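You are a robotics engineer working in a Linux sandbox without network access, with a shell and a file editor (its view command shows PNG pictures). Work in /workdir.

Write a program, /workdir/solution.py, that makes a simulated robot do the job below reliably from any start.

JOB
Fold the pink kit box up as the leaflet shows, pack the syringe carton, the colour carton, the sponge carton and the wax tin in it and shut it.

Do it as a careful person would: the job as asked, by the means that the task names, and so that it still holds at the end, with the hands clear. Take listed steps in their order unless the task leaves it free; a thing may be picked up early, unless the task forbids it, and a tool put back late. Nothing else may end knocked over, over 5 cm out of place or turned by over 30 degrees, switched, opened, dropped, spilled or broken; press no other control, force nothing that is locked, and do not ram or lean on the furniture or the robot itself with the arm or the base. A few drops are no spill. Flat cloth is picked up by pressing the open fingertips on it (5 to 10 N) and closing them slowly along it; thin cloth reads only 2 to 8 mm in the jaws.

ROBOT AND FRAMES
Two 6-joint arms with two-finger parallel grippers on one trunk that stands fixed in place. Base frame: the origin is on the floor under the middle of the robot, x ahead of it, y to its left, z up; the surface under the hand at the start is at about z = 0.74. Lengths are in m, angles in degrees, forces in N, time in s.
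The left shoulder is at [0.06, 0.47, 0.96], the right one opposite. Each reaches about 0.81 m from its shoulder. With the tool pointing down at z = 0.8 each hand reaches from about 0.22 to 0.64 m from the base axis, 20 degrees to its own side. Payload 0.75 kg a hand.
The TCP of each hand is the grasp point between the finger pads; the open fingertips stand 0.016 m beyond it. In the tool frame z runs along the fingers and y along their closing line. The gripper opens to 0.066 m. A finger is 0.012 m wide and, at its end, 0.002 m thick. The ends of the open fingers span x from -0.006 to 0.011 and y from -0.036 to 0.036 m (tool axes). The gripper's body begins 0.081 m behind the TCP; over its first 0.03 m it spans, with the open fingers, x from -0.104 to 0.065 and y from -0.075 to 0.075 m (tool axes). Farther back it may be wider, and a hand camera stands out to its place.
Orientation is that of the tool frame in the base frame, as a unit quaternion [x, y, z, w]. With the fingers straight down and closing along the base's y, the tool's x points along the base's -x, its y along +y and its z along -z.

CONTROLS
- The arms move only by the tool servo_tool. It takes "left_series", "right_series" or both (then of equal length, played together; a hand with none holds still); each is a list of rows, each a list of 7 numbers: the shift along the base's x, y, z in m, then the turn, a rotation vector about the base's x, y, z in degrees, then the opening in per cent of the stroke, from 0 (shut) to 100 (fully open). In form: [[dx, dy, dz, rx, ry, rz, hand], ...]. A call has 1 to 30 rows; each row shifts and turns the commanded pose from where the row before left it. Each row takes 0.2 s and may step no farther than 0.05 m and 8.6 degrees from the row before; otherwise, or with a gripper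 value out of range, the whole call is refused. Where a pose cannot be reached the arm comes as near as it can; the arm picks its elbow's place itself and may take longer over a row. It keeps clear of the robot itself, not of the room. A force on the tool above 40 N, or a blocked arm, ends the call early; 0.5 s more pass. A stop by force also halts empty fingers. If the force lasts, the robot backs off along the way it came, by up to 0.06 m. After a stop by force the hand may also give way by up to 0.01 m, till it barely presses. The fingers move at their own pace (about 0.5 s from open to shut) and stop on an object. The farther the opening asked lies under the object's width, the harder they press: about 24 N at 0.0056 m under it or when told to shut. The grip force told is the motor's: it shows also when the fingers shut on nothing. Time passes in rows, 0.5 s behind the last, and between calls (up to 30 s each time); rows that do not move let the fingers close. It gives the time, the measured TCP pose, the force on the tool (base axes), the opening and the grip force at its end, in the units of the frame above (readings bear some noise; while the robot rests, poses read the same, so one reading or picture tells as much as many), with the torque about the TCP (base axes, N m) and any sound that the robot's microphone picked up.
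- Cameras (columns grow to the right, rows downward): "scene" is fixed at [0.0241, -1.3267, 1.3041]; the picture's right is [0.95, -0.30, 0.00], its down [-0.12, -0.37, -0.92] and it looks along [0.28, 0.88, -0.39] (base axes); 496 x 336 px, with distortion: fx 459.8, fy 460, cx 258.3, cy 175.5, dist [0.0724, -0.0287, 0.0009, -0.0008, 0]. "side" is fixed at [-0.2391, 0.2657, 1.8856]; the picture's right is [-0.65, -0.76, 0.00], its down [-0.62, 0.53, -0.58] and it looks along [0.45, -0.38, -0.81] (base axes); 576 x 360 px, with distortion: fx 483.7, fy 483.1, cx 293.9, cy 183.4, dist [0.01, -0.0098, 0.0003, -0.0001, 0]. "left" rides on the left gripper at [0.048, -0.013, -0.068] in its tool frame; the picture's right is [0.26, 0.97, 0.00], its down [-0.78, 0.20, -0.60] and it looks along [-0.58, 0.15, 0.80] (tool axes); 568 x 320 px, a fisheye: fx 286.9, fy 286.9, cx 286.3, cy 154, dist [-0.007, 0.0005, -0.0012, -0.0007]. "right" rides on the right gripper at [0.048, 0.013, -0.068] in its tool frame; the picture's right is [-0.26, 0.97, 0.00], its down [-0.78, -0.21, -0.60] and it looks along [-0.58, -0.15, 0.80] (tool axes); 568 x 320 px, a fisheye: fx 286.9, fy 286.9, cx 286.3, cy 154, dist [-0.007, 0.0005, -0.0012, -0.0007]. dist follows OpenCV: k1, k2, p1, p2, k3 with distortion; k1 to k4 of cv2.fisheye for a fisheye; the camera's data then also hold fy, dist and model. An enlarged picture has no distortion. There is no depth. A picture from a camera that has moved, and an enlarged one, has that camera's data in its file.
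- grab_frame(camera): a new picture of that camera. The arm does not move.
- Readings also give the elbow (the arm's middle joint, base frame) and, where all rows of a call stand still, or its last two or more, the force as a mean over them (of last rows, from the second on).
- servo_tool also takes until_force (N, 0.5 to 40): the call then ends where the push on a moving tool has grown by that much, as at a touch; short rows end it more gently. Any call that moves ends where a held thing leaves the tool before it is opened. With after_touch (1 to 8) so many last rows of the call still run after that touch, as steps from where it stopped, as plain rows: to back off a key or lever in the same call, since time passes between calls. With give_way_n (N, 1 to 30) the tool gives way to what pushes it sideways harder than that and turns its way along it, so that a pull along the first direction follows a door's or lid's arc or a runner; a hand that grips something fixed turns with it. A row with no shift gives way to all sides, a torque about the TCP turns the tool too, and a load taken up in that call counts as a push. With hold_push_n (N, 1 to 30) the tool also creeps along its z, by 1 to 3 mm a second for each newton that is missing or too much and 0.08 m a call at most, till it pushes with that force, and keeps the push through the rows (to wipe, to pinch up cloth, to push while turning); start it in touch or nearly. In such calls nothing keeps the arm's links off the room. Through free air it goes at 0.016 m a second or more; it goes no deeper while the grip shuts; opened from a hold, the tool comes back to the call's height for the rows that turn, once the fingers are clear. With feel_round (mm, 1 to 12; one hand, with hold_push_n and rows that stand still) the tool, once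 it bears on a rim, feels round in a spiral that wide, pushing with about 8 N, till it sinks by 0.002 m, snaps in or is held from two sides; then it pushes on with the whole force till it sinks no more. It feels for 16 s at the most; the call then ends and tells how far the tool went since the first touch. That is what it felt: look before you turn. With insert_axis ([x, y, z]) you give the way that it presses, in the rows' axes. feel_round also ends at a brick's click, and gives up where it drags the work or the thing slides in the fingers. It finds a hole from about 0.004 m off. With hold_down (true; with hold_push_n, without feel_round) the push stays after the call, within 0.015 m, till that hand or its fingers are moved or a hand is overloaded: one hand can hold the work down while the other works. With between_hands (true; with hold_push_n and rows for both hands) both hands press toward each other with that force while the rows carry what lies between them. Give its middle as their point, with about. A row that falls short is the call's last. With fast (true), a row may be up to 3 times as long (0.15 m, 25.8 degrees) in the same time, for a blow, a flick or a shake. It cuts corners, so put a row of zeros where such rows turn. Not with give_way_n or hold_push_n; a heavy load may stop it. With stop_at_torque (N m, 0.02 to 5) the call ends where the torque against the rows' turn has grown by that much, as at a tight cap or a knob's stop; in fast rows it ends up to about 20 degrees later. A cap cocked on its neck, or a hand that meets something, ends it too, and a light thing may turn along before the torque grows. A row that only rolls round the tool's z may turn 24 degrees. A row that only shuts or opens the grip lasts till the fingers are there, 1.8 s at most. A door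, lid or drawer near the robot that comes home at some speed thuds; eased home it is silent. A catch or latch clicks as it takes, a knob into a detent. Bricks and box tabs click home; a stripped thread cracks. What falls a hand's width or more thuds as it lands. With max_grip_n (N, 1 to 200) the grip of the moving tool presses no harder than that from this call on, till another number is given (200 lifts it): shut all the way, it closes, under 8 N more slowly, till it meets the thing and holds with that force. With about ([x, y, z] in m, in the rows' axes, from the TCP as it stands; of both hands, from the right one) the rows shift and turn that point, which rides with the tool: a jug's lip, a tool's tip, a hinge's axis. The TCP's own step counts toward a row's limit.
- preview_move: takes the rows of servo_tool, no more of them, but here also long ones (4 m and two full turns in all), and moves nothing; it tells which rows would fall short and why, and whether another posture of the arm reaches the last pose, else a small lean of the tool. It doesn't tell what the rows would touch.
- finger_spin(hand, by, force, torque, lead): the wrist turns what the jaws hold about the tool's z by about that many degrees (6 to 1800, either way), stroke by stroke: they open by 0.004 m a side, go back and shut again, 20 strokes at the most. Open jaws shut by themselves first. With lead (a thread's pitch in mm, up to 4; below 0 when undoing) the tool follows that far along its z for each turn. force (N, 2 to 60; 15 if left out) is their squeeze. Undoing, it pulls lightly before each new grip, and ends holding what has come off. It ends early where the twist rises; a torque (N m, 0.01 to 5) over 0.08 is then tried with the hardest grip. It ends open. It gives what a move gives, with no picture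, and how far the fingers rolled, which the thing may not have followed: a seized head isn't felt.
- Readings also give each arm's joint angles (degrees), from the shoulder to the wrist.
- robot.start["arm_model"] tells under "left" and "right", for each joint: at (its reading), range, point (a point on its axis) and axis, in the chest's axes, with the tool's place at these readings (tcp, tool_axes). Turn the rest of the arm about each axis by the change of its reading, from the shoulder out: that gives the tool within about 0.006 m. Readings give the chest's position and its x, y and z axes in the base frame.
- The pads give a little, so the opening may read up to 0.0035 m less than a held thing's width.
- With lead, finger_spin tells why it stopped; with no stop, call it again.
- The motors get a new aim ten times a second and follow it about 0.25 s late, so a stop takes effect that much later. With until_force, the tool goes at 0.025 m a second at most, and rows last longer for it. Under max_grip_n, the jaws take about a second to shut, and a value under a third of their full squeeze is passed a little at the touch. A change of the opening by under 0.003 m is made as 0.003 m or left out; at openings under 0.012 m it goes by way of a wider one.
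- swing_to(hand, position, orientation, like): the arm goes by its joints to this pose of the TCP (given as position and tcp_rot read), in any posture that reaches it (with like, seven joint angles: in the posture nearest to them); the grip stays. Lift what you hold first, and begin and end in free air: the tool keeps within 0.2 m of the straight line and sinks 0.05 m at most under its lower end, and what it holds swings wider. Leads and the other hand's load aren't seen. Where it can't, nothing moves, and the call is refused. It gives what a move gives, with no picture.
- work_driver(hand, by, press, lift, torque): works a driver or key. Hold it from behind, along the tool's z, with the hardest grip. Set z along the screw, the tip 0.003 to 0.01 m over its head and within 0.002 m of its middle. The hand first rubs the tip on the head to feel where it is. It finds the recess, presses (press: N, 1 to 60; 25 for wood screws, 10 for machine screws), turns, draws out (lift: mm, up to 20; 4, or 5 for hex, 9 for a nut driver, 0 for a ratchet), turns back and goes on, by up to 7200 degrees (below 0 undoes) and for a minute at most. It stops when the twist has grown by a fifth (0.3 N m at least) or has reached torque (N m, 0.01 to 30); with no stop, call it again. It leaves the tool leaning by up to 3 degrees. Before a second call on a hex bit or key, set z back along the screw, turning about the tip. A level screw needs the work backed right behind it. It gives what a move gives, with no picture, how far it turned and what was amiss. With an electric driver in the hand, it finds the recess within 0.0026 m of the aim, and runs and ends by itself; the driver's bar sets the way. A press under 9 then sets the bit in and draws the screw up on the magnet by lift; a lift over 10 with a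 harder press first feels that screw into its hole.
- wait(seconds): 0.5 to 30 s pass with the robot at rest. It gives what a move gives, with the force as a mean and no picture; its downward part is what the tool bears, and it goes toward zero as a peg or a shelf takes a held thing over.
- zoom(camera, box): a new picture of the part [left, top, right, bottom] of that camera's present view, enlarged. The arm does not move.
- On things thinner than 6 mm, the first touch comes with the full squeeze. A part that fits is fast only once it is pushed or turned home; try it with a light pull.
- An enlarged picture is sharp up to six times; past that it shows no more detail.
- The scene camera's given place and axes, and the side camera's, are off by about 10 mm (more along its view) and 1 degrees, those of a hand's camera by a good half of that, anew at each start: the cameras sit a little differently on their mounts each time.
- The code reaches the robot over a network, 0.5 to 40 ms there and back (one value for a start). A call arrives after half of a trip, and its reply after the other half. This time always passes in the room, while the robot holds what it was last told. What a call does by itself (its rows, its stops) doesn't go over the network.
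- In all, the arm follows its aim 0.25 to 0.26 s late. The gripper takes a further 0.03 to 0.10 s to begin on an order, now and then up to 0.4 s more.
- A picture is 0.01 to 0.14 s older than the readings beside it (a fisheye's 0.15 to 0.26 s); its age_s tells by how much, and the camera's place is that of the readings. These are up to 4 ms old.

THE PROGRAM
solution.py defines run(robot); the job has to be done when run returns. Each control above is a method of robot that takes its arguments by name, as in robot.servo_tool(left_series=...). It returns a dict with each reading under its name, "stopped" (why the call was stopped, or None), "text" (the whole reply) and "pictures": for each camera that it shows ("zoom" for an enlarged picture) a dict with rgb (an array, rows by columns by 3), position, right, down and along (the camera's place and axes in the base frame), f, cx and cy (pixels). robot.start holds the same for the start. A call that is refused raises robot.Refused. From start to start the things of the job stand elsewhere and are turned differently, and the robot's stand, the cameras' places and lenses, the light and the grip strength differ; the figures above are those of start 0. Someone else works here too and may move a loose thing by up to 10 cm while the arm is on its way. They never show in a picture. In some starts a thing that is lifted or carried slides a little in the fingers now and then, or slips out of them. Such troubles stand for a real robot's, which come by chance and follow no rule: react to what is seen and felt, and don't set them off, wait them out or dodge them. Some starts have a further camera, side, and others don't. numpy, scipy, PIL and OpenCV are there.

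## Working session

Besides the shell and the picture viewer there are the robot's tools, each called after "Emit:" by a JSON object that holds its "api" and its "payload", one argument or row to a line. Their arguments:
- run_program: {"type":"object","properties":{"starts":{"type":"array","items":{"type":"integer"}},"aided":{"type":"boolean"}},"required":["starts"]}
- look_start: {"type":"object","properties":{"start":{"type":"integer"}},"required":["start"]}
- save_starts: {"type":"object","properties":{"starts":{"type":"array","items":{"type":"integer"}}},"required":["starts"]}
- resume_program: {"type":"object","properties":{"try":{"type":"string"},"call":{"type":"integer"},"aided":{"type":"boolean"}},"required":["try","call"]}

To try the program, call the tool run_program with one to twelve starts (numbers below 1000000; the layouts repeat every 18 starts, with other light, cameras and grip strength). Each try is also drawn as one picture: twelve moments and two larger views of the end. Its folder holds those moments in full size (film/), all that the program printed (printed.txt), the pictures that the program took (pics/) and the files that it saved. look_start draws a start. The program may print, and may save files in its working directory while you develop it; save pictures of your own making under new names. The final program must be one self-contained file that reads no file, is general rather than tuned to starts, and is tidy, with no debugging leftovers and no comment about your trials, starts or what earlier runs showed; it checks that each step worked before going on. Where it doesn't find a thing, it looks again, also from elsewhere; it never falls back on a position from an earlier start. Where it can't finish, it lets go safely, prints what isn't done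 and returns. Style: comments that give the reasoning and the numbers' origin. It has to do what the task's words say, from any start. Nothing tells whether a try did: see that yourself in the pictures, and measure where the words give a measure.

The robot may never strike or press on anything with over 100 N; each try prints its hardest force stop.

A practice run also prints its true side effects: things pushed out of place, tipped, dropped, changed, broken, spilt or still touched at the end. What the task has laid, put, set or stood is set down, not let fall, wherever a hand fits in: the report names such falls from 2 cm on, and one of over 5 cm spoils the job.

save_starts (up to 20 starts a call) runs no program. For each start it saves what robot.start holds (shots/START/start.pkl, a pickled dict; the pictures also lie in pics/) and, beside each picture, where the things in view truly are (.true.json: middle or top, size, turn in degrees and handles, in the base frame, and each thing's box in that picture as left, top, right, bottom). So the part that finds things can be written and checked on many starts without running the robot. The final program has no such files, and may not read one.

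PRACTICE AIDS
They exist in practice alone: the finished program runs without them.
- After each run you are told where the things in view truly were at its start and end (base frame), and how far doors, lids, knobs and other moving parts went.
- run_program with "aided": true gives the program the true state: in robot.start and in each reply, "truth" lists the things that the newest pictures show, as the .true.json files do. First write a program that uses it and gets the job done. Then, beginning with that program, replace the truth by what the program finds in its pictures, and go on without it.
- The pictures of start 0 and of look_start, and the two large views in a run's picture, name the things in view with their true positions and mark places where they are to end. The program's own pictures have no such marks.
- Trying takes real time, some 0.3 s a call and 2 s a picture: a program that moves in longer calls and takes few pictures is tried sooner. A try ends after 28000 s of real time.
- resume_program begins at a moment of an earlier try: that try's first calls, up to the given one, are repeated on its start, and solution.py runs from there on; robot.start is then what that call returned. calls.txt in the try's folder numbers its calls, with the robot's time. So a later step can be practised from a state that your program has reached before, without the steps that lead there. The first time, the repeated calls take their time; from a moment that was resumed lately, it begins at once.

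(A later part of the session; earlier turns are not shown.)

Emit:
{"api": "run_program", "payload": {
  "starts": [66,54,55,56,57,58,59,60,62,63,67,65],
  "aided": true
}}

```text
start 66: the program ran to its end; ended at 3623 s after 1749 calls; force stops 0; side effects: none; picture: runs/091_start66/film.png
truly, at the start (base frame, m): pink kit box middle [0.264, -0.184, 0.741], turned -170.0 degrees; syringe carton middle [0.368, 0.061, 0.749], turned 7.0 degrees; pink kit box inside top [0.264, -0.185, 0.743], turned -170.0 degrees; colour carton middle [0.359, 0.231, 0.749], turned 80.0 degrees; sponge carton middle [0.495, 0.06, 0.749], turned 150.0 degrees; wax tin middle [0.243, 0.14, 0.749], turned -43.0 degrees; pink kit box left side middle [0.377, -0.164, 0.741], turned to 0.0 degrees (shut 90.0, open 0.0); pink kit box inner wall middle [0.238, -0.032, 0.741], turned to 0.0 degrees (shut 90.0, open 0.0); pink kit box left front ear middle [0.36, -0.063, 0.741], turned to -0.0 degrees (shut 90.0, open 0.0); pink kit box front wall middle [0.247, -0.085, 0.741], turned to -0.0 degrees (shut 90.0, open 0.0); pink kit box back wall middle [0.28, -0.282, 0.741], turned to -0.0 degrees (shut 90.0, open 0.0); pink kit box left back ear middle [0.394, -0.263, 0.741], turned to 0.0 degrees (shut 90.0, open 0.0); pink kit box wall top middle [0.242, -0.058, 0.741], turned to -0.0 degrees (shut 90.0, open 0.0); pink kit box right side middle [0.15, -0.203, 0.741], turned to 0.0 degrees (shut 90.0, open 0.0); pink kit box right back ear middle [0.167, -0.301, 0.741], turned to 0.0 degrees (shut 90.0, open 0.0); pink kit box lid middle [0.296, -0.376, 0.741], turned to 0.0 degrees (shut 90.0, open 0.0)
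truly, at the end (base frame, m): pink kit box middle [0.327, 0.03, 0.741], turned -179.0 degrees; syringe carton middle [0.336, -0.023, 0.752], turned -179.0 degrees; pink kit box inside top [0.327, 0.029, 0.743], turned -179.0 degrees; colour carton middle [0.326, 0.047, 0.752], turned 91.0 degrees; sponge carton middle [0.383, 0.04, 0.752], turned -91.0 degrees; wax tin middle [0.276, 0.039, 0.752], turned 147.0 degrees; pink kit box wall top middle [0.326, 0.104, 0.789], turned to 87.0 degrees (shut 90.0, open 0.0); pink kit box front wall middle [0.326, 0.107, 0.765], turned to 89.4 degrees (shut 90.0, open 0.0); pink kit box lid flap middle [0.326, 0.096, 0.774], turned to 88.4 degrees (shut 90.0, open 0.0); pink kit box inner wall middle [0.326, 0.1, 0.766], turned to 92.1 degrees (shut 90.0, open 0.0); pink kit box left front ear middle [0.388, 0.105, 0.765], turned to 89.6 degrees (shut 90.0, open 0.0); box leaflet middle [0.62, -0.323, 0.873], turned -93.0 degrees; pink kit box lid middle [0.327, 0.023, 0.791], turned to 90.8 degrees (shut 90.0, open 0.0); pink kit box right lid wing middle [0.241, 0.025, 0.773], turned to 93.0 degrees (shut 90.0, open 0.0); pink kit box right side middle [0.235, 0.029, 0.765], turned to 89.2 degrees (shut 90.0, open 0.0); pink kit box left lid wing middle [0.412, 0.029, 0.773], turned to 95.8 degrees (shut 90.0, open 0.0)
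truly, parts that move: pink kit box left side turns from 90 (shut) to 0 (open) degrees: 0 at the start, 0 to 138.8 on the way, 89.1 at the end; pink kit box inner wall turns from 90 (shut) to 0 (open) degrees: 0 at the start, 0 to 128.1 on the way, 92.1 at the end; pink kit box left front ear turns from 90 (shut) to 0 (open) degrees: -0 at the start, -9.1 to 146.5 on the way, 89.6 at the end; pink kit box front wall turns from 90 (shut) to 0 (open) degrees: -0 at the start, -0.1 to 91.8 on the way, 89.4 at the end; pink kit box back wall turns from 90 (shut) to 0 (open) degrees: -0 at the start, -0.8 to 90.5 on the way, 87.2 at the end; pink kit box left back ear turns from 90 (shut) to 0 (open) degrees: 0 at the start, -9 to 156.1 on the way, 89.4 at the end; pink kit box wall top turns from 90 (shut) to 0 (open) degrees: -0 at the start, -1.8 to 89.2 on the way, 87 at the end; pink kit box right side turns from 90 (shut) to 0 (open) degrees: 0 at the start, 0 to 146.3 on the way, 89.2 at the end
shut lid: the lid stands open by 8 degrees

start 54: the program ran to its end; ended at 2964 s after 1143 calls; force stops 0; side effects: none; picture: runs/091_start54/film.png
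truly, at the start (base frame, m): pink kit box middle [0.414, -0.265, 0.741], turned 159.0 degrees; syringe carton middle [0.275, 0.139, 0.749], turned 4.0 degrees; pink kit box inside top [0.413, -0.266, 0.743], turned 159.0 degrees; colour carton middle [0.263, -0.035, 0.749], turned 113.0 degrees; sponge carton middle [0.529, -0.023, 0.749], turned -40.0 degrees; wax tin middle [0.409, -0.023, 0.749], turned 118.0 degrees; pink kit box right front ear middle [0.343, -0.128, 0.741], turned to -0.0 degrees (shut 90.0, open 0.0); pink kit box inner wall middle [0.469, -0.121, 0.741], turned to 0.0 degrees (shut 90.0, open 0.0); pink kit box back wall middle [0.378, -0.359, 0.741], turned to -0.0 degrees (shut 90.0, open 0.0); pink kit box wall top middle [0.459, -0.146, 0.741], turned to -0.0 degrees (shut 90.0, open 0.0); pink kit box right side middle [0.306, -0.224, 0.741], turned to 0.0 degrees (shut 90.0, open 0.0); pink kit box right back ear middle [0.271, -0.317, 0.741], turned to 0.0 degrees (shut 90.0, open 0.0); pink kit box front wall middle [0.45, -0.171, 0.741], turned to -0.0 degrees (shut 90.0, open 0.0); pink kit box left side middle [0.521, -0.306, 0.741], turned to 0.0 degrees (shut 90.0, open 0.0); pink kit box left back ear middle [0.486, -0.399, 0.741], turned to 0.0 degrees (shut 90.0, open 0.0); pink kit box lid middle [0.344, -0.447, 0.741], turned to 0.0 degrees (shut 90.0, open 0.0)
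truly, at the end (base frame, m): pink kit box middle [0.371, 0.045, 0.741], turned -176.0 degrees; syringe carton middle [0.377, -0.003, 0.752], turned 4.0 degrees; pink kit box inside top [0.371, 0.043, 0.743], turned -176.0 degrees; colour carton middle [0.374, 0.064, 0.752], turned 94.0 degrees; sponge carton middle [0.422, 0.059, 0.752], turned 94.0 degrees; wax tin middle [0.32, 0.05, 0.752], turned 2.0 degrees; pink kit box wall top middle [0.366, 0.118, 0.789], turned to 87.9 degrees (shut 90.0, open 0.0); pink kit box front wall middle [0.366, 0.121, 0.765], turned to 89.4 degrees (shut 90.0, open 0.0); pink kit box right front ear middle [0.304, 0.114, 0.765], turned to 89.6 degrees (shut 90.0, open 0.0); pink kit box inner wall middle [0.366, 0.114, 0.766], turned to 91.3 degrees (shut 90.0, open 0.0); pink kit box lid flap middle [0.367, 0.11, 0.769], turned to 86.8 degrees (shut 90.0, open 0.0); pink kit box left front ear middle [0.428, 0.122, 0.765], turned to 89.6 degrees (shut 90.0, open 0.0); pink kit box lid middle [0.372, 0.038, 0.788], turned to 92.8 degrees (shut 90.0, open 0.0); pink kit box right lid wing middle [0.287, 0.035, 0.771], turned to 96.3 degrees (shut 90.0, open 0.0); pink kit box right side middle [0.28, 0.038, 0.765], turned to 89.9 degrees (shut 90.0, open 0.0); pink kit box left lid wing middle [0.457, 0.046, 0.77], turned to 94.3 degrees (shut 90.0, open 0.0)
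truly, parts that move: pink kit box right front ear turns from 90 (shut) to 0 (open) degrees: -0 at the start, -24.3 to 150.2 on the way, 89.6 at the end; pink kit box inner wall turns from 90 (shut) to 0 (open) degrees: 0 at the start, 0 to 134.8 on the way, 91.3 at the end; pink kit box back wall turns from 90 (shut) to 0 (open) degrees: -0 at the start, -0.5 to 90.6 on the way, 87.3 at the end; pink kit box wall top turns from 90 (shut) to 0 (open) degrees: -0 at the start, -0 to 89.9 on the way, 87.9 at the end; pink kit box right side turns from 90 (shut) to 0 (open) degrees: 0 at the start, 0 to 144.7 on the way, 89.9 at the end; pink kit box right back ear turns from 90 (shut) to 0 (open) degrees: 0 at the start, -24.3 to 153.1 on the way, 89.4 at the end; pink kit box front wall turns from 90 (shut) to 0 (open) degrees: -0 at the start, -0.1 to 91.9 on the way, 89.4 at the end; pink kit box left side turns from 90 (shut) to 0 (open) degrees: 0 at the start, 0 to 147.6 on the way, 90.5 at the end

start 55: the program ran to its end; ended at 2881 s after 1043 calls; force stops 0; side effects: none; picture: runs/091_start55/film.png
truly, at the start (base frame, m): pink kit box middle [0.383, -0.199, 0.741], turned -178.0 degrees; syringe carton middle [0.306, 0.266, 0.749], turned 0.0 degrees; pink kit box inside top [0.383, -0.201, 0.743], turned -178.0 degrees; colour carton middle [0.409, 0.08, 0.749], turned 114.0 degrees; sponge carton middle [0.525, 0.162, 0.749], turned -103.0 degrees; wax tin middle [0.258, 0.032, 0.749], turned -32.0 degrees; pink kit box right front ear middle [0.265, -0.1, 0.741], turned to -0.0 degrees (shut 90.0, open 0.0); pink kit box front wall middle [0.38, -0.099, 0.741], turned to -0.0 degrees (shut 90.0, open 0.0); pink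 kit box wall top middle [0.379, -0.072, 0.741], turned to -0.0 degrees (shut 90.0, open 0.0); pink kit box inner wall middle [0.378, -0.045, 0.741], turned to 0.0 degrees (shut 90.0, open 0.0); pink kit box right side middle [0.268, -0.202, 0.741], turned to 0.0 degrees (shut 90.0, open 0.0); pink kit box left front ear middle [0.495, -0.093, 0.741], turned to -0.0 degrees (shut 90.0, open 0.0); pink kit box right back ear middle [0.271, -0.302, 0.741], turned to 0.0 degrees (shut 90.0, open 0.0); pink kit box left side middle [0.498, -0.195, 0.741], turned to 0.0 degrees (shut 90.0, open 0.0); pink kit box back wall middle [0.386, -0.299, 0.741], turned to -0.0 degrees (shut 90.0, open 0.0); pink kit box left back ear middle [0.501, -0.295, 0.741], turned to 0.0 degrees (shut 90.0, open 0.0)
truly, at the end (base frame, m): pink kit box middle [0.348, 0.035, 0.741], turned 179.0 degrees; syringe carton middle [0.348, -0.017, 0.752], turned -1.0 degrees; pink kit box inside top [0.348, 0.033, 0.743], turned 179.0 degrees; colour carton middle [0.347, 0.054, 0.752], turned -91.0 degrees; sponge carton middle [0.401, 0.044, 0.752], turned 89.0 degrees; wax tin middle [0.296, 0.046, 0.752], turned -93.0 degrees; pink kit box wall top middle [0.348, 0.108, 0.789], turned to 88.7 degrees (shut 90.0, open 0.0); pink kit box right front ear middle [0.286, 0.109, 0.765], turned to 89.6 degrees (shut 90.0, open 0.0); pink kit box front wall middle [0.349, 0.112, 0.765], turned to 89.4 degrees (shut 90.0, open 0.0); pink kit box lid flap middle [0.348, 0.1, 0.771], turned to 87.4 degrees (shut 90.0, open 0.0); pink kit box inner wall middle [0.348, 0.104, 0.766], turned to 90.4 degrees (shut 90.0, open 0.0); pink kit box left front ear middle [0.411, 0.108, 0.765], turned to 89.6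 degrees (shut 90.0, open 0.0); pink kit box lid middle [0.348, 0.028, 0.789], turned to 92.1 degrees (shut 90.0, open 0.0); pink kit box right lid wing middle [0.263, 0.032, 0.771], turned to 97.1 degrees (shut 90.0, open 0.0); pink kit box right side middle [0.257, 0.036, 0.765], turned to 90.6 degrees (shut 90.0, open 0.0); pink kit box left lid wing middle [0.433, 0.03, 0.771], turned to 96.0 degrees (shut 90.0, open 0.0)
truly, parts that move: pink kit box right front ear turns from 90 (shut) to 0 (open) degrees: -0 at the start, -27.9 to 152.8 on the way, 89.6 at the end; pink kit box front wall turns from 90 (shut) to 0 (open) degrees: -0 at the start, -0.1 to 91.1 on the way, 89.4 at the end; pink kit box wall top turns from 90 (shut) to 0 (open) degrees: -0 at the start, -0 to 90.9 on the way, 88.7 at the end; pink kit box inner wall turns from 90 (shut) to 0 (open) degrees: 0 at the start, 0 to 137.8 on the way, 90.4 at the end; pink kit box right side turns from 90 (shut) to 0 (open) degrees: 0 at the start, 0 to 146.5 on the way, 90.6 at the end; pink kit box left front ear turns from 90 (shut) to 0 (open) degrees: -0 at the start, -25.5 to 146.2 on the way, 89.6 at the end; pink kit box right back ear turns from 90 (shut) to 0 (open) degrees: 0 at the start, -27.9 to 155.9 on the way, 89.4 at the end; pink kit box left side turns from 90 (shut) to 0 (open) degrees: 0 at the start, 0 to 145.2 on the way, 90.6 at the end

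start 56: the program ran to its end; ended at 3165 s after 1178 calls; force stops 0; side effects: none; picture: runs/091_start56/film.png
truly, at the start (base frame, m): pink kit box middle [0.343, -0.167, 0.741], turned -150.0 degrees; syringe carton middle [0.519, 0.047, 0.749], turned -4.0 degrees; pink kit box inside top [0.343, -0.168, 0.743], turned -150.0 degrees; colour carton middle [0.516, 0.186, 0.749], turned -10.0 degrees; sponge carton middle [0.302, 0.185, 0.749], turned 41.0 degrees; wax tin middle [0.332, 0.087, 0.749], turned 174.0 degrees; pink kit box front wall middle [0.292, -0.08, 0.741], turned to -0.0 degrees (shut 90.0, open 0.0); pink kit box wall top middle [0.278, -0.057, 0.741], turned to -0.0 degrees (shut 90.0, open 0.0); pink kit box left front ear middle [0.39, -0.02, 0.741], turned to -0.0 degrees (shut 90.0, open 0.0); pink kit box inner wall middle [0.265, -0.034, 0.741], turned to 0.0 degrees (shut 90.0, open 0.0); pink kit box left side middle [0.442, -0.108, 0.741], turned to 0.0 degrees (shut 90.0, open 0.0); pink kit box right front ear middle [0.191, -0.137, 0.741], turned to -0.0 degrees (shut 90.0, open 0.0); pink kit box right side middle [0.243, -0.225, 0.741], turned to 0.0 degrees (shut 90.0, open 0.0); pink kit box back wall middle [0.393, -0.253, 0.741], turned to -0.0 degrees (shut 90.0, open 0.0); pink kit box left back ear middle [0.492, -0.195, 0.741], turned to 0.0 degrees (shut 90.0, open 0.0); pink kit box right back ear middle [0.294, -0.311, 0.741], turned to 0.0 degrees (shut 90.0, open 0.0)
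truly, at the end (base frame, m): pink kit box middle [0.363, 0.048, 0.741], turned -171.0 degrees; syringe carton middle [0.375, -0.003, 0.752], turned -171.0 degrees; pink kit box inside top [0.363, 0.047, 0.743], turned -171.0 degrees; colour carton middle [0.359, 0.064, 0.752], turned -81.0 degrees; sponge carton middle [0.414, 0.064, 0.752], turned 99.0 degrees; wax tin middle [0.31, 0.05, 0.752], turned 47.0 degrees; pink kit box wall top middle [0.351, 0.121, 0.789], turned to 87.6 degrees (shut 90.0, open 0.0); pink kit box front wall middle [0.35, 0.124, 0.765], turned to 89.4 degrees (shut 90.0, open 0.0); pink kit box inner wall middle [0.351, 0.117, 0.766], turned to 91.5 degrees (shut 90.0, open 0.0); pink kit box lid flap middle [0.352, 0.113, 0.77], turned to 87.1 degrees (shut 90.0, open 0.0); pink kit box left front ear middle [0.412, 0.131, 0.765], turned to 89.6 degrees (shut 90.0, open 0.0); pink kit box lid middle [0.364, 0.041, 0.789], turned to 92.4 degrees (shut 90.0, open 0.0); pink kit box right lid wing middle [0.278, 0.03, 0.771], turned to 93.0 degrees (shut 90.0, open 0.0); pink kit box right side middle [0.272, 0.033, 0.765], turned to 89.6 degrees (shut 90.0, open 0.0); pink kit box left lid wing middle [0.448, 0.059, 0.771], turned to 93.6 degrees (shut 90.0, open 0.0); pink kit box left side middle [0.453, 0.064, 0.765], turned to 89.7 degrees (shut 90.0, open 0.0)
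truly, parts that move: pink kit box front wall turns from 90 (shut) to 0 (open) degrees: -0 at the start, -0.1 to 92.5 on the way, 89.4 at the end; pink kit box wall top turns from 90 (shut) to 0 (open) degrees: -0 at the start, -0 to 89.5 on the way, 87.6 at the end; pink kit box left front ear turns from 90 (shut) to 0 (open) degrees: -0 at the start, -24.7 to 147.6 on the way, 89.6 at the end; pink kit box inner wall turns from 90 (shut) to 0 (open) degrees: 0 at the start, 0 to 134.5 on the way, 91.5 at the end; pink kit box left side turns from 90 (shut) to 0 (open) degrees: 0 at the start, 0 to 146.5 on the way, 89.7 at the end; pink kit box right front ear turns from 90 (shut) to 0 (open) degrees: -0 at the start, -20.4 to 151.8 on the way, 89.6 at the end; pink kit box right side turns from 90 (shut) to 0 (open) degrees: 0 at the start, 0 to 145.1 on the way, 89.6 at the end; pink kit box back wall turns from 90 (shut) to 0 (open) degrees: -0 at the start, -0.8 to 90.5 on the way, 87.3 at the end

start 57: the program ran to its end; ended at 2686 s after 997 calls; force stops 0; side effects: none; picture: runs/091_start57/film.png
truly, at the start (base frame, m): pink kit box middle [0.436, -0.136, 0.741], turned 171.0 degrees; syringe carton middle [0.522, 0.236, 0.749], turned -140.0 degrees; pink kit box inside top [0.436, -0.138, 0.743], turned 171.0 degrees; colour carton middle [0.411, 0.23, 0.749], turned 2.0 degrees; sponge carton middle [0.37, 0.134, 0.749], turned 133.0 degrees; wax tin middle [0.267, 0.235, 0.749], turned 0.0 degrees; pink kit box right side middle [0.323, -0.119, 0.741], turned to 0.0 degrees (shut 90.0, open 0.0); pink kit box right front ear middle [0.338, -0.018, 0.741], turned to -0.0 degrees (shut 90.0, open 0.0); pink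 kit box right back ear middle [0.307, -0.217, 0.741], turned to 0.0 degrees (shut 90.0, open 0.0); pink kit box front wall middle [0.452, -0.037, 0.741], turned to -0.0 degrees (shut 90.0, open 0.0); pink kit box wall top middle [0.456, -0.011, 0.741], turned to -0.0 degrees (shut 90.0, open 0.0); pink kit box inner wall middle [0.46, 0.015, 0.741], turned to 0.0 degrees (shut 90.0, open 0.0); pink kit box back wall middle [0.421, -0.235, 0.741], turned to -0.0 degrees (shut 90.0, open 0.0); pink kit box right lid wing middle [0.302, -0.316, 0.741], turned to 0.0 degrees (shut 90.0, open 0.0); pink kit box left side middle [0.55, -0.154, 0.741], turned to 0.0 degrees (shut 90.0, open 0.0); pink kit box left front ear middle [0.566, -0.053, 0.741], turned to -0.0 degrees (shut 90.0, open 0.0)
truly, at the end (base frame, m): pink kit box middle [0.349, 0.036, 0.741], turned -180.0 degrees; syringe carton middle [0.352, -0.015, 0.752], turned -180.0 degrees; pink kit box inside top [0.349, 0.035, 0.743], turned -180.0 degrees; colour carton middle [0.35, 0.057, 0.752], turned -89.0 degrees; sponge carton middle [0.401, 0.043, 0.752], turned 90.0 degrees; wax tin middle [0.295, 0.048, 0.752], turned -1.0 degrees; pink kit box wall top middle [0.349, 0.11, 0.789], turned to 88.5 degrees (shut 90.0, open 0.0); pink kit box right front ear middle [0.287, 0.11, 0.765], turned to 89.6 degrees (shut 90.0, open 0.0); pink kit box front wall middle [0.349, 0.113, 0.765], turned to 89.4 degrees (shut 90.0, open 0.0); pink kit box lid flap middle [0.349, 0.102, 0.771], turned to 87.3 degrees (shut 90.0, open 0.0); pink kit box inner wall middle [0.349, 0.106, 0.766], turned to 90.6 degrees (shut 90.0, open 0.0); pink kit box left front ear middle [0.411, 0.11, 0.765], turned to 89.6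 degrees (shut 90.0, open 0.0); pink kit box lid middle [0.349, 0.029, 0.789], turned to 92.2 degrees (shut 90.0, open 0.0); pink kit box right lid wing middle [0.264, 0.032, 0.771], turned to 96.3 degrees (shut 90.0, open 0.0); pink kit box right side middle [0.258, 0.036, 0.765], turned to 90.7 degrees (shut 90.0, open 0.0); pink kit box left lid wing middle [0.435, 0.033, 0.771], turned to 93.8 degrees (shut 90.0, open 0.0)
truly, parts that move: pink kit box right side turns from 90 (shut) to 0 (open) degrees: 0 at the start, 0 to 146.4 on the way, 90.7 at the end; pink kit box right front ear turns from 90 (shut) to 0 (open) degrees: -0 at the start, -27.9 to 155.2 on the way, 89.6 at the end; pink kit box right back ear turns from 90 (shut) to 0 (open) degrees: 0 at the start, -27.9 to 156.3 on the way, 89.4 at the end; pink kit box front wall turns from 90 (shut) to 0 (open) degrees: -0 at the start, -0.1 to 92.3 on the way, 89.4 at the end; pink kit box wall top turns from 90 (shut) to 0 (open) degrees: -0 at the start, -0 to 90.4 on the way, 88.5 at the end; pink kit box inner wall turns from 90 (shut) to 0 (open) degrees: 0 at the start, 0 to 139.3 on the way, 90.6 at the end; pink kit box back wall turns from 90 (shut) to 0 (open) degrees: -0 at the start, -0.8 to 90.6 on the way, 87.3 at the end; pink kit box right lid wing turns from 90 (shut) to 0 (open) degrees: 0 at the start, 0 to 161.3 on the way, 96.3 at the end

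start 58: the program ran to its end; ended at 2937 s after 1076 calls; force stops 0; side effects: none; picture: runs/091_start58/film.png
truly, at the start (base frame, m): pink kit box middle [0.4, -0.086, 0.741], turned 175.0 degrees; syringe carton middle [0.437, 0.173, 0.749], turned -162.0 degrees; pink kit box inside top [0.4, -0.087, 0.743], turned 175.0 degrees; colour carton middle [0.324, 0.275, 0.749], turned -94.0 degrees; sponge carton middle [0.541, 0.097, 0.749], turned -90.0 degrees; wax tin middle [0.625, 0.196, 0.749], turned 97.0 degrees; pink kit box right side middle [0.285, -0.075, 0.741], turned to 0.0 degrees (shut 90.0, open 0.0); pink kit box front wall middle [0.409, 0.014, 0.741], turned to -0.0 degrees (shut 90.0, open 0.0); pink kit box right front ear middle [0.295, 0.027, 0.741], turned to -0.0 degrees (shut 90.0, open 0.0); pink kit box back wall middle [0.391, -0.185, 0.741], turned to -0.0 degrees (shut 90.0, open 0.0); pink kit box right back ear middle [0.277, -0.175, 0.741], turned to 0.0 degrees (shut 90.0, open 0.0); pink kit box wall top middle [0.412, 0.041, 0.741], turned to -0.0 degrees (shut 90.0, open 0.0); pink kit box inner wall middle [0.414, 0.067, 0.741], turned to 0.0 degrees (shut 90.0, open 0.0); pink kit box left side middle [0.515, -0.096, 0.741], turned to 0.0 degrees (shut 90.0, open 0.0); pink kit box left front ear middle [0.524, 0.006, 0.741], turned to -0.0 degrees (shut 90.0, open 0.0); pink kit box left back ear middle [0.506, -0.195, 0.741], turned to 0.0 degrees (shut 90.0, open 0.0)
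truly, at the end (base frame, m): pink kit box middle [0.396, 0.05, 0.741], turned -169.0 degrees; syringe carton middle [0.409, 0.001, 0.752], turned 12.0 degrees; pink kit box inside top [0.396, 0.048, 0.743], turned -169.0 degrees; colour carton middle [0.394, 0.07, 0.752], turned 101.0 degrees; sponge carton middle [0.444, 0.072, 0.752], turned -79.0 degrees; wax tin middle [0.347, 0.053, 0.752], turned 153.0 degrees; pink kit box wall top middle [0.381, 0.122, 0.789], turned to 88.1 degrees (shut 90.0, open 0.0); pink kit box front wall middle [0.381, 0.125, 0.765], turned to 89.4 degrees (shut 90.0, open 0.0); pink kit box right front ear middle [0.32, 0.11, 0.765], turned to 89.6 degrees (shut 90.0, open 0.0); pink kit box lid flap middle [0.383, 0.114, 0.77], turned to 87.3 degrees (shut 90.0, open 0.0); pink kit box inner wall middle [0.382, 0.118, 0.766], turned to 91.0 degrees (shut 90.0, open 0.0); pink kit box left front ear middle [0.442, 0.134, 0.765], turned to 89.6 degrees (shut 90.0, open 0.0); pink kit box lid middle [0.397, 0.043, 0.789], turned to 92.2 degrees (shut 90.0, open 0.0); pink kit box right lid wing middle [0.313, 0.029, 0.771], turned to 95.0 degrees (shut 90.0, open 0.0); pink kit box right side middle [0.306, 0.032, 0.765], turned to 90.4 degrees (shut 90.0, open 0.0); pink kit box left lid wing middle [0.481, 0.063, 0.771], turned to 94.2 degrees (shut 90.0, open 0.0)
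truly, parts that move: pink kit box right side turns from 90 (shut) to 0 (open) degrees: 0 at the start, 0 to 146.9 on the way, 90.4 at the end; pink kit box front wall turns from 90 (shut) to 0 (open) degrees: -0 at the start, -0.1 to 90.7 on the way, 89.4 at the end; pink kit box right front ear turns from 90 (shut) to 0 (open) degrees: -0 at the start, -25.6 to 149 on the way, 89.6 at the end; pink kit box back wall turns from 90 (shut) to 0 (open) degrees: -0 at the start, -0.8 to 90.6 on the way, 87.3 at the end; pink kit box right back ear turns from 90 (shut) to 0 (open) degrees: 0 at the start, -26.1 to 154.9 on the way, 89.4 at the end; pink kit box wall top turns from 90 (shut) to 0 (open) degrees: -0 at the start, -0.9 to 90.2 on the way, 88.1 at the end; pink kit box inner wall turns from 90 (shut) to 0 (open) degrees: 0 at the start, 0 to 139.4 on the way, 91 at the end; pink kit box left side turns from 90 (shut) to 0 (open) degrees: 0 at the start, 0 to 148.2 on the way, 90.6 at the end

start 59: the program ran to its end; ended at 2724 s after 999 calls; force stops 0; side effects: none; picture: runs/091_start59/film.png
truly, at the start (base frame, m): pink kit box middle [0.352, -0.11, 0.741], turned 172.0 degrees; syringe carton middle [0.505, 0.079, 0.749], turned -15.0 degrees; pink kit box inside top [0.351, -0.112, 0.743], turned 172.0 degrees; colour carton middle [0.57, 0.313, 0.749], turned 44.0 degrees; sponge carton middle [0.475, 0.195, 0.749], turned 152.0 degrees; wax tin middle [0.378, 0.189, 0.749], turned 168.0 degrees; pink kit box front wall middle [0.366, -0.011, 0.741], turned to -0.0 degrees (shut 90.0, open 0.0); pink kit box inner wall middle [0.374, 0.042, 0.741], turned to 0.0 degrees (shut 90.0, open 0.0); pink kit box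 right side middle [0.238, -0.093, 0.741], turned to 0.0 degrees (shut 90.0, open 0.0); pink kit box back wall middle [0.337, -0.209, 0.741], turned to -0.0 degrees (shut 90.0, open 0.0); pink kit box wall top middle [0.37, 0.016, 0.741], turned to -0.0 degrees (shut 90.0, open 0.0); pink kit box left side middle [0.466, -0.127, 0.741], turned to 0.0 degrees (shut 90.0, open 0.0); pink kit box right front ear middle [0.253, 0.008, 0.741], turned to -0.0 degrees (shut 90.0, open 0.0); pink kit box right back ear middle [0.223, -0.192, 0.741], turned to 0.0 degrees (shut 90.0, open 0.0); pink kit box left front ear middle [0.48, -0.026, 0.741], turned to -0.0 degrees (shut 90.0, open 0.0); pink kit box left back ear middle [0.451, -0.226, 0.741], turned to 0.0 degrees (shut 90.0, open 0.0)
truly, at the end (base frame, m): pink kit box middle [0.367, 0.047, 0.741], turned -176.0 degrees; syringe carton middle [0.366, -0.001, 0.752], turned -176.0 degrees; pink kit box inside top [0.367, 0.045, 0.743], turned -176.0 degrees; colour carton middle [0.369, 0.063, 0.752], turned -87.0 degrees; sponge carton middle [0.416, 0.057, 0.752], turned 93.0 degrees; wax tin middle [0.314, 0.053, 0.752], turned -96.0 degrees; pink kit box wall top middle [0.362, 0.12, 0.789], turned to 87.4 degrees (shut 90.0, open 0.0); pink kit box right front ear middle [0.3, 0.116, 0.765], turned to 89.6 degrees (shut 90.0, open 0.0); pink kit box front wall middle [0.362, 0.124, 0.765], turned to 89.4 degrees (shut 90.0, open 0.0); pink kit box lid flap middle [0.363, 0.112, 0.771], turned to 87.3 degrees (shut 90.0, open 0.0); pink kit box inner wall middle [0.363, 0.117, 0.766], turned to 91.8 degrees (shut 90.0, open 0.0); pink kit box left front ear middle [0.424, 0.124, 0.765], turned to 89.6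 degrees (shut 90.0, open 0.0); pink kit box lid middle [0.368, 0.04, 0.789], turned to 92.2 degrees (shut 90.0, open 0.0); pink kit box right lid wing middle [0.282, 0.037, 0.771], turned to 93.2 degrees (shut 90.0, open 0.0); pink kit box right side middle [0.276, 0.041, 0.765], turned to 90.4 degrees (shut 90.0, open 0.0); pink kit box left lid wing middle [0.453, 0.049, 0.771], turned to 93.7 degrees (shut 90.0, open 0.0)
truly, parts that move: pink kit box front wall turns from 90 (shut) to 0 (open) degrees: -0 at the start, -0.1 to 90.9 on the way, 89.4 at the end; pink kit box inner wall turns from 90 (shut) to 0 (open) degrees: 0 at the start, 0 to 137.8 on the way, 91.8 at the end; pink kit box right side turns from 90 (shut) to 0 (open) degrees: 0 at the start, 0 to 147.1 on the way, 90.4 at the end; pink kit box back wall turns from 90 (shut) to 0 (open) degrees: -0 at the start, -0.8 to 90.6 on the way, 87.3 at the end; pink kit box wall top turns from 90 (shut) to 0 (open) degrees: -0 at the start, -0 to 89.4 on the way, 87.4 at the end; pink kit box left side turns from 90 (shut) to 0 (open) degrees: 0 at the start, 0 to 146.9 on the way, 90.4 at the end; pink kit box right front ear turns from 90 (shut) to 0 (open) degrees: -0 at the start, -26.4 to 149 on the way, 89.6 at the end; pink kit box right back ear turns from 90 (shut) to 0 (open) degrees: 0 at the start, -26.8 to 156.6 on the way, 89.4 at the end

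start 60: the program ran to its end; ended at 3030 s after 1160 calls; force stops 0; side effects: none; picture: runs/091_start60/film.png
truly, at the start (base frame, m): pink kit box middle [0.42, -0.225, 0.741], turned -150.0 degrees; syringe carton middle [0.459, 0.181, 0.749], turned 141.0 degrees; pink kit box inside top [0.42, -0.226, 0.743], turned -150.0 degrees; colour carton middle [0.569, 0.007, 0.749], turned 97.0 degrees; sponge carton middle [0.289, 0.169, 0.749], turned 165.0 degrees; wax tin middle [0.373, 0.028, 0.749], turned -28.0 degrees; pink kit box back wall middle [0.47, -0.312, 0.741], turned to -0.0 degrees (shut 90.0, open 0.0); pink kit box right side middle [0.32, -0.283, 0.741], turned to 0.0 degrees (shut 90.0, open 0.0); pink kit box right back ear middle [0.371, -0.369, 0.741], turned to 0.0 degrees (shut 90.0, open 0.0); pink kit box front wall middle [0.369, -0.138, 0.741], turned to -0.0 degrees (shut 90.0, open 0.0); pink kit box left side middle [0.519, -0.167, 0.741], turned to 0.0 degrees (shut 90.0, open 0.0); pink kit box left back ear middle [0.569, -0.253, 0.741], turned to 0.0 degrees (shut 90.0, open 0.0); pink kit box wall top middle [0.355, -0.115, 0.741], turned to -0.0 degrees (shut 90.0, open 0.0); pink kit box right front ear middle [0.269, -0.195, 0.741], turned to -0.0 degrees (shut 90.0, open 0.0); pink kit box lid middle [0.518, -0.394, 0.741], turned to 0.0 degrees (shut 90.0, open 0.0); pink kit box inner wall middle [0.342, -0.092, 0.741], turned to 0.0 degrees (shut 90.0, open 0.0)
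truly, at the end (base frame, m): pink kit box middle [0.349, 0.04, 0.741], turned -179.0 degrees; syringe carton middle [0.352, -0.011, 0.752], turned -179.0 degrees; pink kit box inside top [0.349, 0.038, 0.743], turned -179.0 degrees; colour carton middle [0.348, 0.061, 0.752], turned 91.0 degrees; sponge carton middle [0.401, 0.047, 0.752], turned 90.0 degrees; wax tin middle [0.299, 0.048, 0.752], turned -165.0 degrees; pink kit box wall top middle [0.348, 0.113, 0.789], turned to 87.5 degrees (shut 90.0, open 0.0); pink kit box right front ear middle [0.286, 0.112, 0.765], turned to 89.6 degrees (shut 90.0, open 0.0); pink kit box front wall middle [0.348, 0.116, 0.765], turned to 89.4 degrees (shut 90.0, open 0.0); pink kit box inner wall middle [0.348, 0.109, 0.766], turned to 91.6 degrees (shut 90.0, open 0.0); pink kit box lid flap middle [0.348, 0.105, 0.769], turned to 86.9 degrees (shut 90.0, open 0.0); pink kit box left front ear middle [0.411, 0.113, 0.765], turned to 89.6 degrees (shut 90.0, open 0.0); pink kit box lid middle [0.349, 0.032, 0.789], turned to 92.6 degrees (shut 90.0, open 0.0); pink kit box right lid wing middle [0.264, 0.035, 0.771], turned to 96.1 degrees (shut 90.0, open 0.0); pink kit box right side middle [0.258, 0.039, 0.765], turned to 89.9 degrees (shut 90.0, open 0.0); pink kit box left lid wing middle [0.436, 0.036, 0.771], turned to 91.0 degrees (shut 90.0, open 0.0)
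truly, parts that move: pink kit box back wall turns from 90 (shut) to 0 (open) degrees: -0 at the start, -0.9 to 90.6 on the way, 87.3 at the end; pink kit box right side turns from 90 (shut) to 0 (open) degrees: 0 at the start, 0 to 146.3 on the way, 89.9 at the end; pink kit box right back ear turns from 90 (shut) to 0 (open) degrees: 0 at the start, -24.7 to 152.5 on the way, 89.4 at the end; pink kit box front wall turns from 90 (shut) to 0 (open) degrees: -0 at the start, -0.1 to 92 on the way, 89.4 at the end; pink kit box left side turns from 90 (shut) to 0 (open) degrees: 0 at the start, 0 to 146.1 on the way, 89.8 at the end; pink kit box left back ear turns from 90 (shut) to 0 (open) degrees: 0 at the start, -23.5 to 154.8 on the way, 89.4 at the end; pink kit box wall top turns from 90 (shut) to 0 (open) degrees: -0 at the start, -0.6 to 89.5 on the way, 87.5 at the end; pink kit box right front ear turns from 90 (shut) to 0 (open) degrees: -0 at the start, -24.4 to 152.9 on the way, 89.6 at the end

start 62: the program ran to its end; ended at 2947 s after 1090 calls; force stops 0; side effects: none; picture: runs/091_start62/film.png
truly, at the start (base frame, m): pink kit box middle [0.312, -0.079, 0.741], turned -167.0 degrees; syringe carton middle [0.494, 0.092, 0.749], turned 169.0 degrees; pink kit box inside top [0.313, -0.081, 0.743], turned -167.0 degrees; colour carton middle [0.486, 0.231, 0.749], turned 84.0 degrees; sponge carton middle [0.389, 0.241, 0.749], turned 122.0 degrees; wax tin middle [0.3, 0.296, 0.749], turned -89.0 degrees; pink kit box front wall middle [0.289, 0.018, 0.741], turned to -0.0 degrees (shut 90.0, open 0.0); pink kit box wall top middle [0.283, 0.044, 0.741], turned to -0.0 degrees (shut 90.0, open 0.0); pink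 kit box inner wall middle [0.277, 0.07, 0.741], turned to 0.0 degrees (shut 90.0, open 0.0); pink kit box right front ear middle [0.177, -0.006, 0.741], turned to -0.0 degrees (shut 90.0, open 0.0); pink kit box right side middle [0.2, -0.106, 0.741], turned to 0.0 degrees (shut 90.0, open 0.0); pink kit box left front ear middle [0.401, 0.047, 0.741], turned to -0.0 degrees (shut 90.0, open 0.0); pink kit box left side middle [0.425, -0.053, 0.741], turned to 0.0 degrees (shut 90.0, open 0.0); pink kit box back wall middle [0.336, -0.177, 0.741], turned to -0.0 degrees (shut 90.0, open 0.0); pink kit box right back ear middle [0.224, -0.203, 0.741], turned to 0.0 degrees (shut 90.0, open 0.0); pink kit box left back ear middle [0.447, -0.15, 0.741], turned to 0.0 degrees (shut 90.0, open 0.0)
truly, at the end (base frame, m): pink kit box middle [0.387, 0.064, 0.741], turned 179.0 degrees; syringe carton middle [0.39, 0.011, 0.752], turned -1.0 degrees; pink kit box inside top [0.387, 0.062, 0.743], turned 179.0 degrees; colour carton middle [0.387, 0.084, 0.752], turned -91.0 degrees; sponge carton middle [0.439, 0.075, 0.752], turned 88.0 degrees; wax tin middle [0.337, 0.076, 0.752], turned -91.0 degrees; pink kit box wall top middle [0.388, 0.137, 0.789], turned to 87.5 degrees (shut 90.0, open 0.0); pink kit box right front ear middle [0.325, 0.138, 0.765], turned to 89.6 degrees (shut 90.0, open 0.0); pink kit box front wall middle [0.388, 0.141, 0.765], turned to 89.4 degrees (shut 90.0, open 0.0); pink kit box inner wall middle [0.388, 0.133, 0.766], turned to 91.6 degrees (shut 90.0, open 0.0); pink kit box lid flap middle [0.388, 0.129, 0.768], turned to 86.6 degrees (shut 90.0, open 0.0); pink kit box left front ear middle [0.45, 0.137, 0.765], turned to 89.6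 degrees (shut 90.0, open 0.0); pink kit box right side middle [0.295, 0.065, 0.765], turned to 89.4 degrees (shut 90.0, open 0.0); pink kit box right lid wing middle [0.301, 0.06, 0.77], turned to 94.4 degrees (shut 90.0, open 0.0); pink kit box lid middle [0.387, 0.057, 0.788], turned to 93.0 degrees (shut 90.0, open 0.0); pink kit box left lid wing middle [0.473, 0.059, 0.77], turned to 94.5 degrees (shut 90.0, open 0.0)
truly, parts that move: pink kit box front wall turns from 90 (shut) to 0 (open) degrees: -0 at the start, -0.1 to 90.7 on the way, 89.4 at the end; pink kit box wall top turns from 90 (shut) to 0 (open) degrees: -0 at the start, -0.4 to 89.4 on the way, 87.5 at the end; pink kit box inner wall turns from 90 (shut) to 0 (open) degrees: 0 at the start, -0.1 to 130 on the way, 91.6 at the end; pink kit box right front ear turns from 90 (shut) to 0 (open) degrees: -0 at the start, -27.8 to 140.9 on the way, 89.6 at the end; pink kit box right side turns from 90 (shut) to 0 (open) degrees: 0 at the start, 0 to 147.7 on the way, 89.4 at the end; pink kit box left front ear turns from 90 (shut) to 0 (open) degrees: -0 at the start, -27.8 to 148.2 on the way, 89.6 at the end; pink kit box left side turns from 90 (shut) to 0 (open) degrees: 0 at the start, 0 to 148 on the way, 89.2 at the end; pink kit box back wall turns from 90 (shut) to 0 (open) degrees: -0 at the start, -0.8 to 90.6 on the way, 87.4 at the end

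start 63: the program ran to its end; ended at 3336 s after 1264 calls; force stops 0; side effects: none; picture: runs/091_start63/film.png
truly, at the start (base frame, m): pink kit box middle [0.314, -0.111, 0.741], turned 168.0 degrees; syringe carton middle [0.362, 0.146, 0.749], turned -12.0 degrees; pink kit box inside top [0.314, -0.113, 0.743], turned 168.0 degrees; colour carton middle [0.592, 0.144, 0.749], turned -142.0 degrees; sponge carton middle [0.23, 0.223, 0.749], turned -83.0 degrees; wax tin middle [0.404, 0.253, 0.749], turned -72.0 degrees; pink kit box right side middle [0.202, -0.087, 0.741], turned to 0.0 degrees (shut 90.0, open 0.0); pink kit box front wall middle [0.336, -0.013, 0.741], turned to -0.0 degrees (shut 90.0, open 0.0); pink kit box right front ear middle [0.224, 0.013, 0.741], turned to -0.0 degrees (shut 90.0, open 0.0); pink kit box wall top middle [0.342, 0.013, 0.741], turned to -0.0 degrees (shut 90.0, open 0.0); pink kit box inner wall middle [0.347, 0.039, 0.741], turned to 0.0 degrees (shut 90.0, open 0.0); pink kit box back wall middle [0.293, -0.209, 0.741], turned to -0.0 degrees (shut 90.0, open 0.0); pink kit box right back ear middle [0.181, -0.184, 0.741], turned to 0.0 degrees (shut 90.0, open 0.0); pink kit box left side middle [0.427, -0.136, 0.741], turned to 0.0 degrees (shut 90.0, open 0.0); pink kit box left front ear middle [0.449, -0.036, 0.741], turned to -0.0 degrees (shut 90.0, open 0.0); pink kit box left back ear middle [0.405, -0.233, 0.741], turned to 0.0 degrees (shut 90.0, open 0.0)
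truly, at the end (base frame, m): pink kit box middle [0.405, 0.06, 0.741], turned -178.0 degrees; syringe carton middle [0.409, 0.01, 0.752], turned 2.0 degrees; pink kit box inside top [0.405, 0.059, 0.743], turned -178.0 degrees; colour carton middle [0.401, 0.077, 0.752], turned -88.0 degrees; sponge carton middle [0.454, 0.07, 0.752], turned -88.0 degrees; wax tin middle [0.343, 0.098, 0.766], turned -73.0 degrees; pink kit box wall top middle [0.403, 0.134, 0.789], turned to 87.3 degrees (shut 90.0, open 0.0); pink kit box right front ear middle [0.341, 0.132, 0.765], turned to 89.6 degrees (shut 90.0, open 0.0); pink kit box front wall middle [0.403, 0.137, 0.765], turned to 89.4 degrees (shut 90.0, open 0.0); pink kit box lid flap middle [0.403, 0.126, 0.774], turned to 88.3 degrees (shut 90.0, open 0.0); pink kit box inner wall middle [0.403, 0.13, 0.766], turned to 91.8 degrees (shut 90.0, open 0.0); pink kit box left front ear middle [0.465, 0.136, 0.765], turned to 89.6 degrees (shut 90.0, open 0.0); pink kit box right lid wing middle [0.32, 0.054, 0.773], turned to 95.7 degrees (shut 90.0, open 0.0); pink kit box right side middle [0.314, 0.057, 0.765], turned to 90.6 degrees (shut 90.0, open 0.0); pink kit box lid middle [0.405, 0.053, 0.791], turned to 90.9 degrees (shut 90.0, open 0.0); pink kit box left lid wing middle [0.49, 0.06, 0.773], turned to 96.1 degrees (shut 90.0, open 0.0)
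truly, parts that move: pink kit box right side turns from 90 (shut) to 0 (open) degrees: 0 at the start, 0 to 146.7 on the way, 90.6 at the end; pink kit box front wall turns from 90 (shut) to 0 (open) degrees: -0 at the start, -0.1 to 90.8 on the way, 89.4 at the end; pink kit box right front ear turns from 90 (shut) to 0 (open) degrees: -0 at the start, -25 to 145.1 on the way, 89.6 at the end; pink kit box wall top turns from 90 (shut) to 0 (open) degrees: -0 at the start, -0 to 89.5 on the way, 87.3 at the end; pink kit box inner wall turns from 90 (shut) to 0 (open) degrees: 0 at the start, 0 to 138.3 on the way, 91.8 at the end; pink kit box back wall turns from 90 (shut) to 0 (open) degrees: -0 at the start, -0.9 to 90.6 on the way, 87.2 at the end; pink kit box right back ear turns from 90 (shut) to 0 (open) degrees: 0 at the start, -25.5 to 153.6 on the way, 89.4 at the end; pink kit box left side turns from 90 (shut) to 0 (open) degrees: 0 at the start, 0 to 148.1 on the way, 90.7 at the end
shut lid: the lid stands open by 10 degrees

start 67: the program ran to its end; ended at 2942 s after 1094 calls; force stops 0; side effects: none; picture: runs/091_start67/film.png
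truly, at the start (base frame, m): pink kit box middle [0.32, -0.265, 0.741], turned 175.0 degrees; syringe carton middle [0.494, -0.053, 0.749], turned -146.0 degrees; pink kit box inside top [0.32, -0.267, 0.743], turned 175.0 degrees; colour carton middle [0.322, -0.03, 0.749], turned -94.0 degrees; sponge carton middle [0.246, 0.02, 0.749], turned -150.0 degrees; wax tin middle [0.384, 0.056, 0.749], turned 152.0 degrees; pink kit box inner wall middle [0.333, -0.112, 0.741], turned to 0.0 degrees (shut 90.0, open 0.0); pink kit box wall top middle [0.331, -0.138, 0.741], turned to -0.0 degrees (shut 90.0, open 0.0); pink kit box front wall middle [0.329, -0.165, 0.741], turned to -0.0 degrees (shut 90.0, open 0.0); pink kit box left front ear middle [0.444, -0.173, 0.741], turned to -0.0 degrees (shut 90.0, open 0.0); pink kit box right front ear middle [0.214, -0.154, 0.741], turned to -0.0 degrees (shut 90.0, open 0.0); pink kit box left side middle [0.435, -0.275, 0.741], turned to 0.0 degrees (shut 90.0, open 0.0); pink kit box left back ear middle [0.427, -0.374, 0.741], turned to 0.0 degrees (shut 90.0, open 0.0); pink kit box back wall middle [0.312, -0.365, 0.741], turned to -0.0 degrees (shut 90.0, open 0.0); box leaflet middle [0.66, -0.382, 0.873], turned -94.0 degrees; pink kit box left lid wing middle [0.409, -0.471, 0.741], turned to 0.0 degrees (shut 90.0, open 0.0)
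truly, at the end (base frame, m): pink kit box middle [0.356, 0.044, 0.741], turned -176.0 degrees; syringe carton middle [0.36, -0.009, 0.752], turned -176.0 degrees; pink kit box inside top [0.356, 0.042, 0.743], turned -176.0 degrees; colour carton middle [0.354, 0.062, 0.752], turned -86.0 degrees; sponge carton middle [0.406, 0.058, 0.752], turned 93.0 degrees; wax tin middle [0.305, 0.052, 0.752], turned 111.0 degrees; pink kit box wall top middle [0.351, 0.117, 0.788], turned to 91.0 degrees (shut 90.0, open 0.0); pink kit box right front ear middle [0.289, 0.113, 0.765], turned to 89.6 degrees (shut 90.0, open 0.0); pink kit box front wall middle [0.351, 0.121, 0.765], turned to 89.4 degrees (shut 90.0, open 0.0); pink kit box lid flap middle [0.352, 0.109, 0.77], turned to 87.3 degrees (shut 90.0, open 0.0); pink kit box inner wall middle [0.351, 0.114, 0.765], turned to 88.2 degrees (shut 90.0, open 0.0); pink kit box left front ear middle [0.413, 0.122, 0.765], turned to 89.6 degrees (shut 90.0, open 0.0); pink kit box lid middle [0.357, 0.037, 0.789], turned to 92.2 degrees (shut 90.0, open 0.0); pink kit box right lid wing middle [0.271, 0.034, 0.771], turned to 93.2 degrees (shut 90.0, open 0.0); pink kit box right side middle [0.265, 0.037, 0.765], turned to 89.4 degrees (shut 90.0, open 0.0); box leaflet middle [0.66, -0.382, 0.873], turned -94.0 degrees
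truly, parts that move: pink kit box inner wall turns from 90 (shut) to 0 (open) degrees: 0 at the start, 0 to 132.6 on the way, 88.2 at the end; pink kit box wall top turns from 90 (shut) to 0 (open) degrees: -0 at the start, -0 to 92.8 on the way, 91 at the end; pink kit box front wall turns from 90 (shut) to 0 (open) degrees: -0 at the start, -0.1 to 92.2 on the way, 89.4 at the end; pink kit box left front ear turns from 90 (shut) to 0 (open) degrees: -0 at the start, -31 to 147.2 on the way, 89.6 at the end; pink kit box right front ear turns from 90 (shut) to 0 (open) degrees: -0 at the start, -26.9 to 153.8 on the way, 89.6 at the end; pink kit box left side turns from 90 (shut) to 0 (open) degrees: 0 at the start, 0 to 148.9 on the way, 89.4 at the end; pink kit box left back ear turns from 90 (shut) to 0 (open) degrees: 0 at the start, -31.6 to 153.9 on the way, 89.4 at the end; pink kit box back wall turns from 90 (shut) to 0 (open) degrees: -0 at the start, -0.9 to 90.5 on the way, 87.3 at the end

start 65: the program ran to its end; ended at 3016 s after 1145 calls; force stops 0; side effects: none; picture: runs/091_start65/film.png
truly, at the start (base frame, m): pink kit box middle [0.423, -0.326, 0.741], turned -170.0 degrees; syringe carton middle [0.595, -0.037, 0.749], turned 103.0 degrees; pink kit box inside top [0.423, -0.328, 0.743], turned -170.0 degrees; colour carton middle [0.301, 0.006, 0.749], turned 42.0 degrees; sponge carton middle [0.461, 0.106, 0.749], turned -52.0 degrees; wax tin middle [0.418, -0.091, 0.749], turned -168.0 degrees; pink kit box back wall middle [0.44, -0.425, 0.741], turned to -0.0 degrees (shut 90.0, open 0.0); pink kit box right back ear middle [0.327, -0.444, 0.741], turned to 0.0 degrees (shut 90.0, open 0.0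); pink kit box lid middle [0.457, -0.518, 0.741], turned to 0.0 degrees (shut 90.0, open 0.0); pink kit box right side middle [0.309, -0.346, 0.741], turned to 0.0 degrees (shut 90.0, open 0.0); pink kit box right lid wing middle [0.354, -0.54, 0.741], turned to 0.0 degrees (shut 90.0, open 0.0); pink kit box left back ear middle [0.553, -0.404, 0.741], turned to 0.0 degrees (shut 90.0, open 0.0); pink kit box left side middle [0.536, -0.306, 0.741], turned to 0.0 degrees (shut 90.0, open 0.0); pink kit box left lid wing middle [0.561, -0.503, 0.741], turned to 0.0 degrees (shut 90.0, open 0.0); pink kit box front wall middle [0.405, -0.227, 0.741], turned to -0.0 degrees (shut 90.0, open 0.0); pink kit box inner wall middle [0.396, -0.175, 0.741], turned to 0.0 degrees (shut 90.0, open 0.0)
truly, at the end (base frame, m): pink kit box middle [0.37, 0.045, 0.741], turned -176.0 degrees; syringe carton middle [0.376, -0.009, 0.752], turned -176.0 degrees; pink kit box inside top [0.37, 0.043, 0.743], turned -176.0 degrees; colour carton middle [0.368, 0.068, 0.752], turned 94.0 degrees; sponge carton middle [0.42, 0.059, 0.752], turned -87.0 degrees; wax tin middle [0.317, 0.053, 0.752], turned 150.0 degrees; pink kit box wall top middle [0.365, 0.118, 0.789], turned to 87.4 degrees (shut 90.0, open 0.0); pink kit box right front ear middle [0.303, 0.114, 0.765], turned to 89.6 degrees (shut 90.0, open 0.0); pink kit box front wall middle [0.365, 0.121, 0.765], turned to 89.4 degrees (shut 90.0, open 0.0); pink kit box lid flap middle [0.365, 0.11, 0.77], turned to 87.2 degrees (shut 90.0, open 0.0); pink kit box inner wall middle [0.365, 0.114, 0.766], turned to 91.7 degrees (shut 90.0, open 0.0); pink kit box left front ear middle [0.427, 0.122, 0.765], turned to 89.6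 degrees (shut 90.0, open 0.0); pink kit box lid middle [0.37, 0.038, 0.789], turned to 92.3 degrees (shut 90.0, open 0.0); pink kit box right lid wing middle [0.284, 0.035, 0.771], turned to 92.4 degrees (shut 90.0, open 0.0); pink kit box right side middle [0.279, 0.038, 0.765], turned to 90.0 degrees (shut 90.0, open 0.0); pink kit box left lid wing middle [0.455, 0.047, 0.771], turned to 95.2 degrees (shut 90.0, open 0.0)
truly, parts that move: pink kit box back wall turns from 90 (shut) to 0 (open) degrees: -0 at the start, -0.8 to 90.6 on the way, 87.3 at the end; pink kit box right back ear turns from 90 (shut) to 0 (open) degrees: 0 at the start, -25.9 to 153.5 on the way, 89.4 at the end; pink kit box lid turns from 90 (shut) to 0 (open) degrees: 0 at the start, -0.6 to 92.3 on the way, 92.3 at the end; pink kit box right side turns from 90 (shut) to 0 (open) degrees: 0 at the start, 0 to 146.9 on the way, 90 at the end; pink kit box right lid wing turns from 90 (shut) to 0 (open) degrees: 0 at the start, 0 to 154.7 on the way, 92.4 at the end; pink kit box left back ear turns from 90 (shut) to 0 (open) degrees: 0 at the start, -3.8 to 155.7 on the way, 89.4 at the end; pink kit box left side turns from 90 (shut) to 0 (open) degrees: 0 at the start, 0 to 136.3 on the way, 89.6 at the end; pink kit box left lid wing turns from 90 (shut) to 0 (open) degrees: 0 at the start, -0.2 to 160.1 on the way, 95.2 at the end
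```

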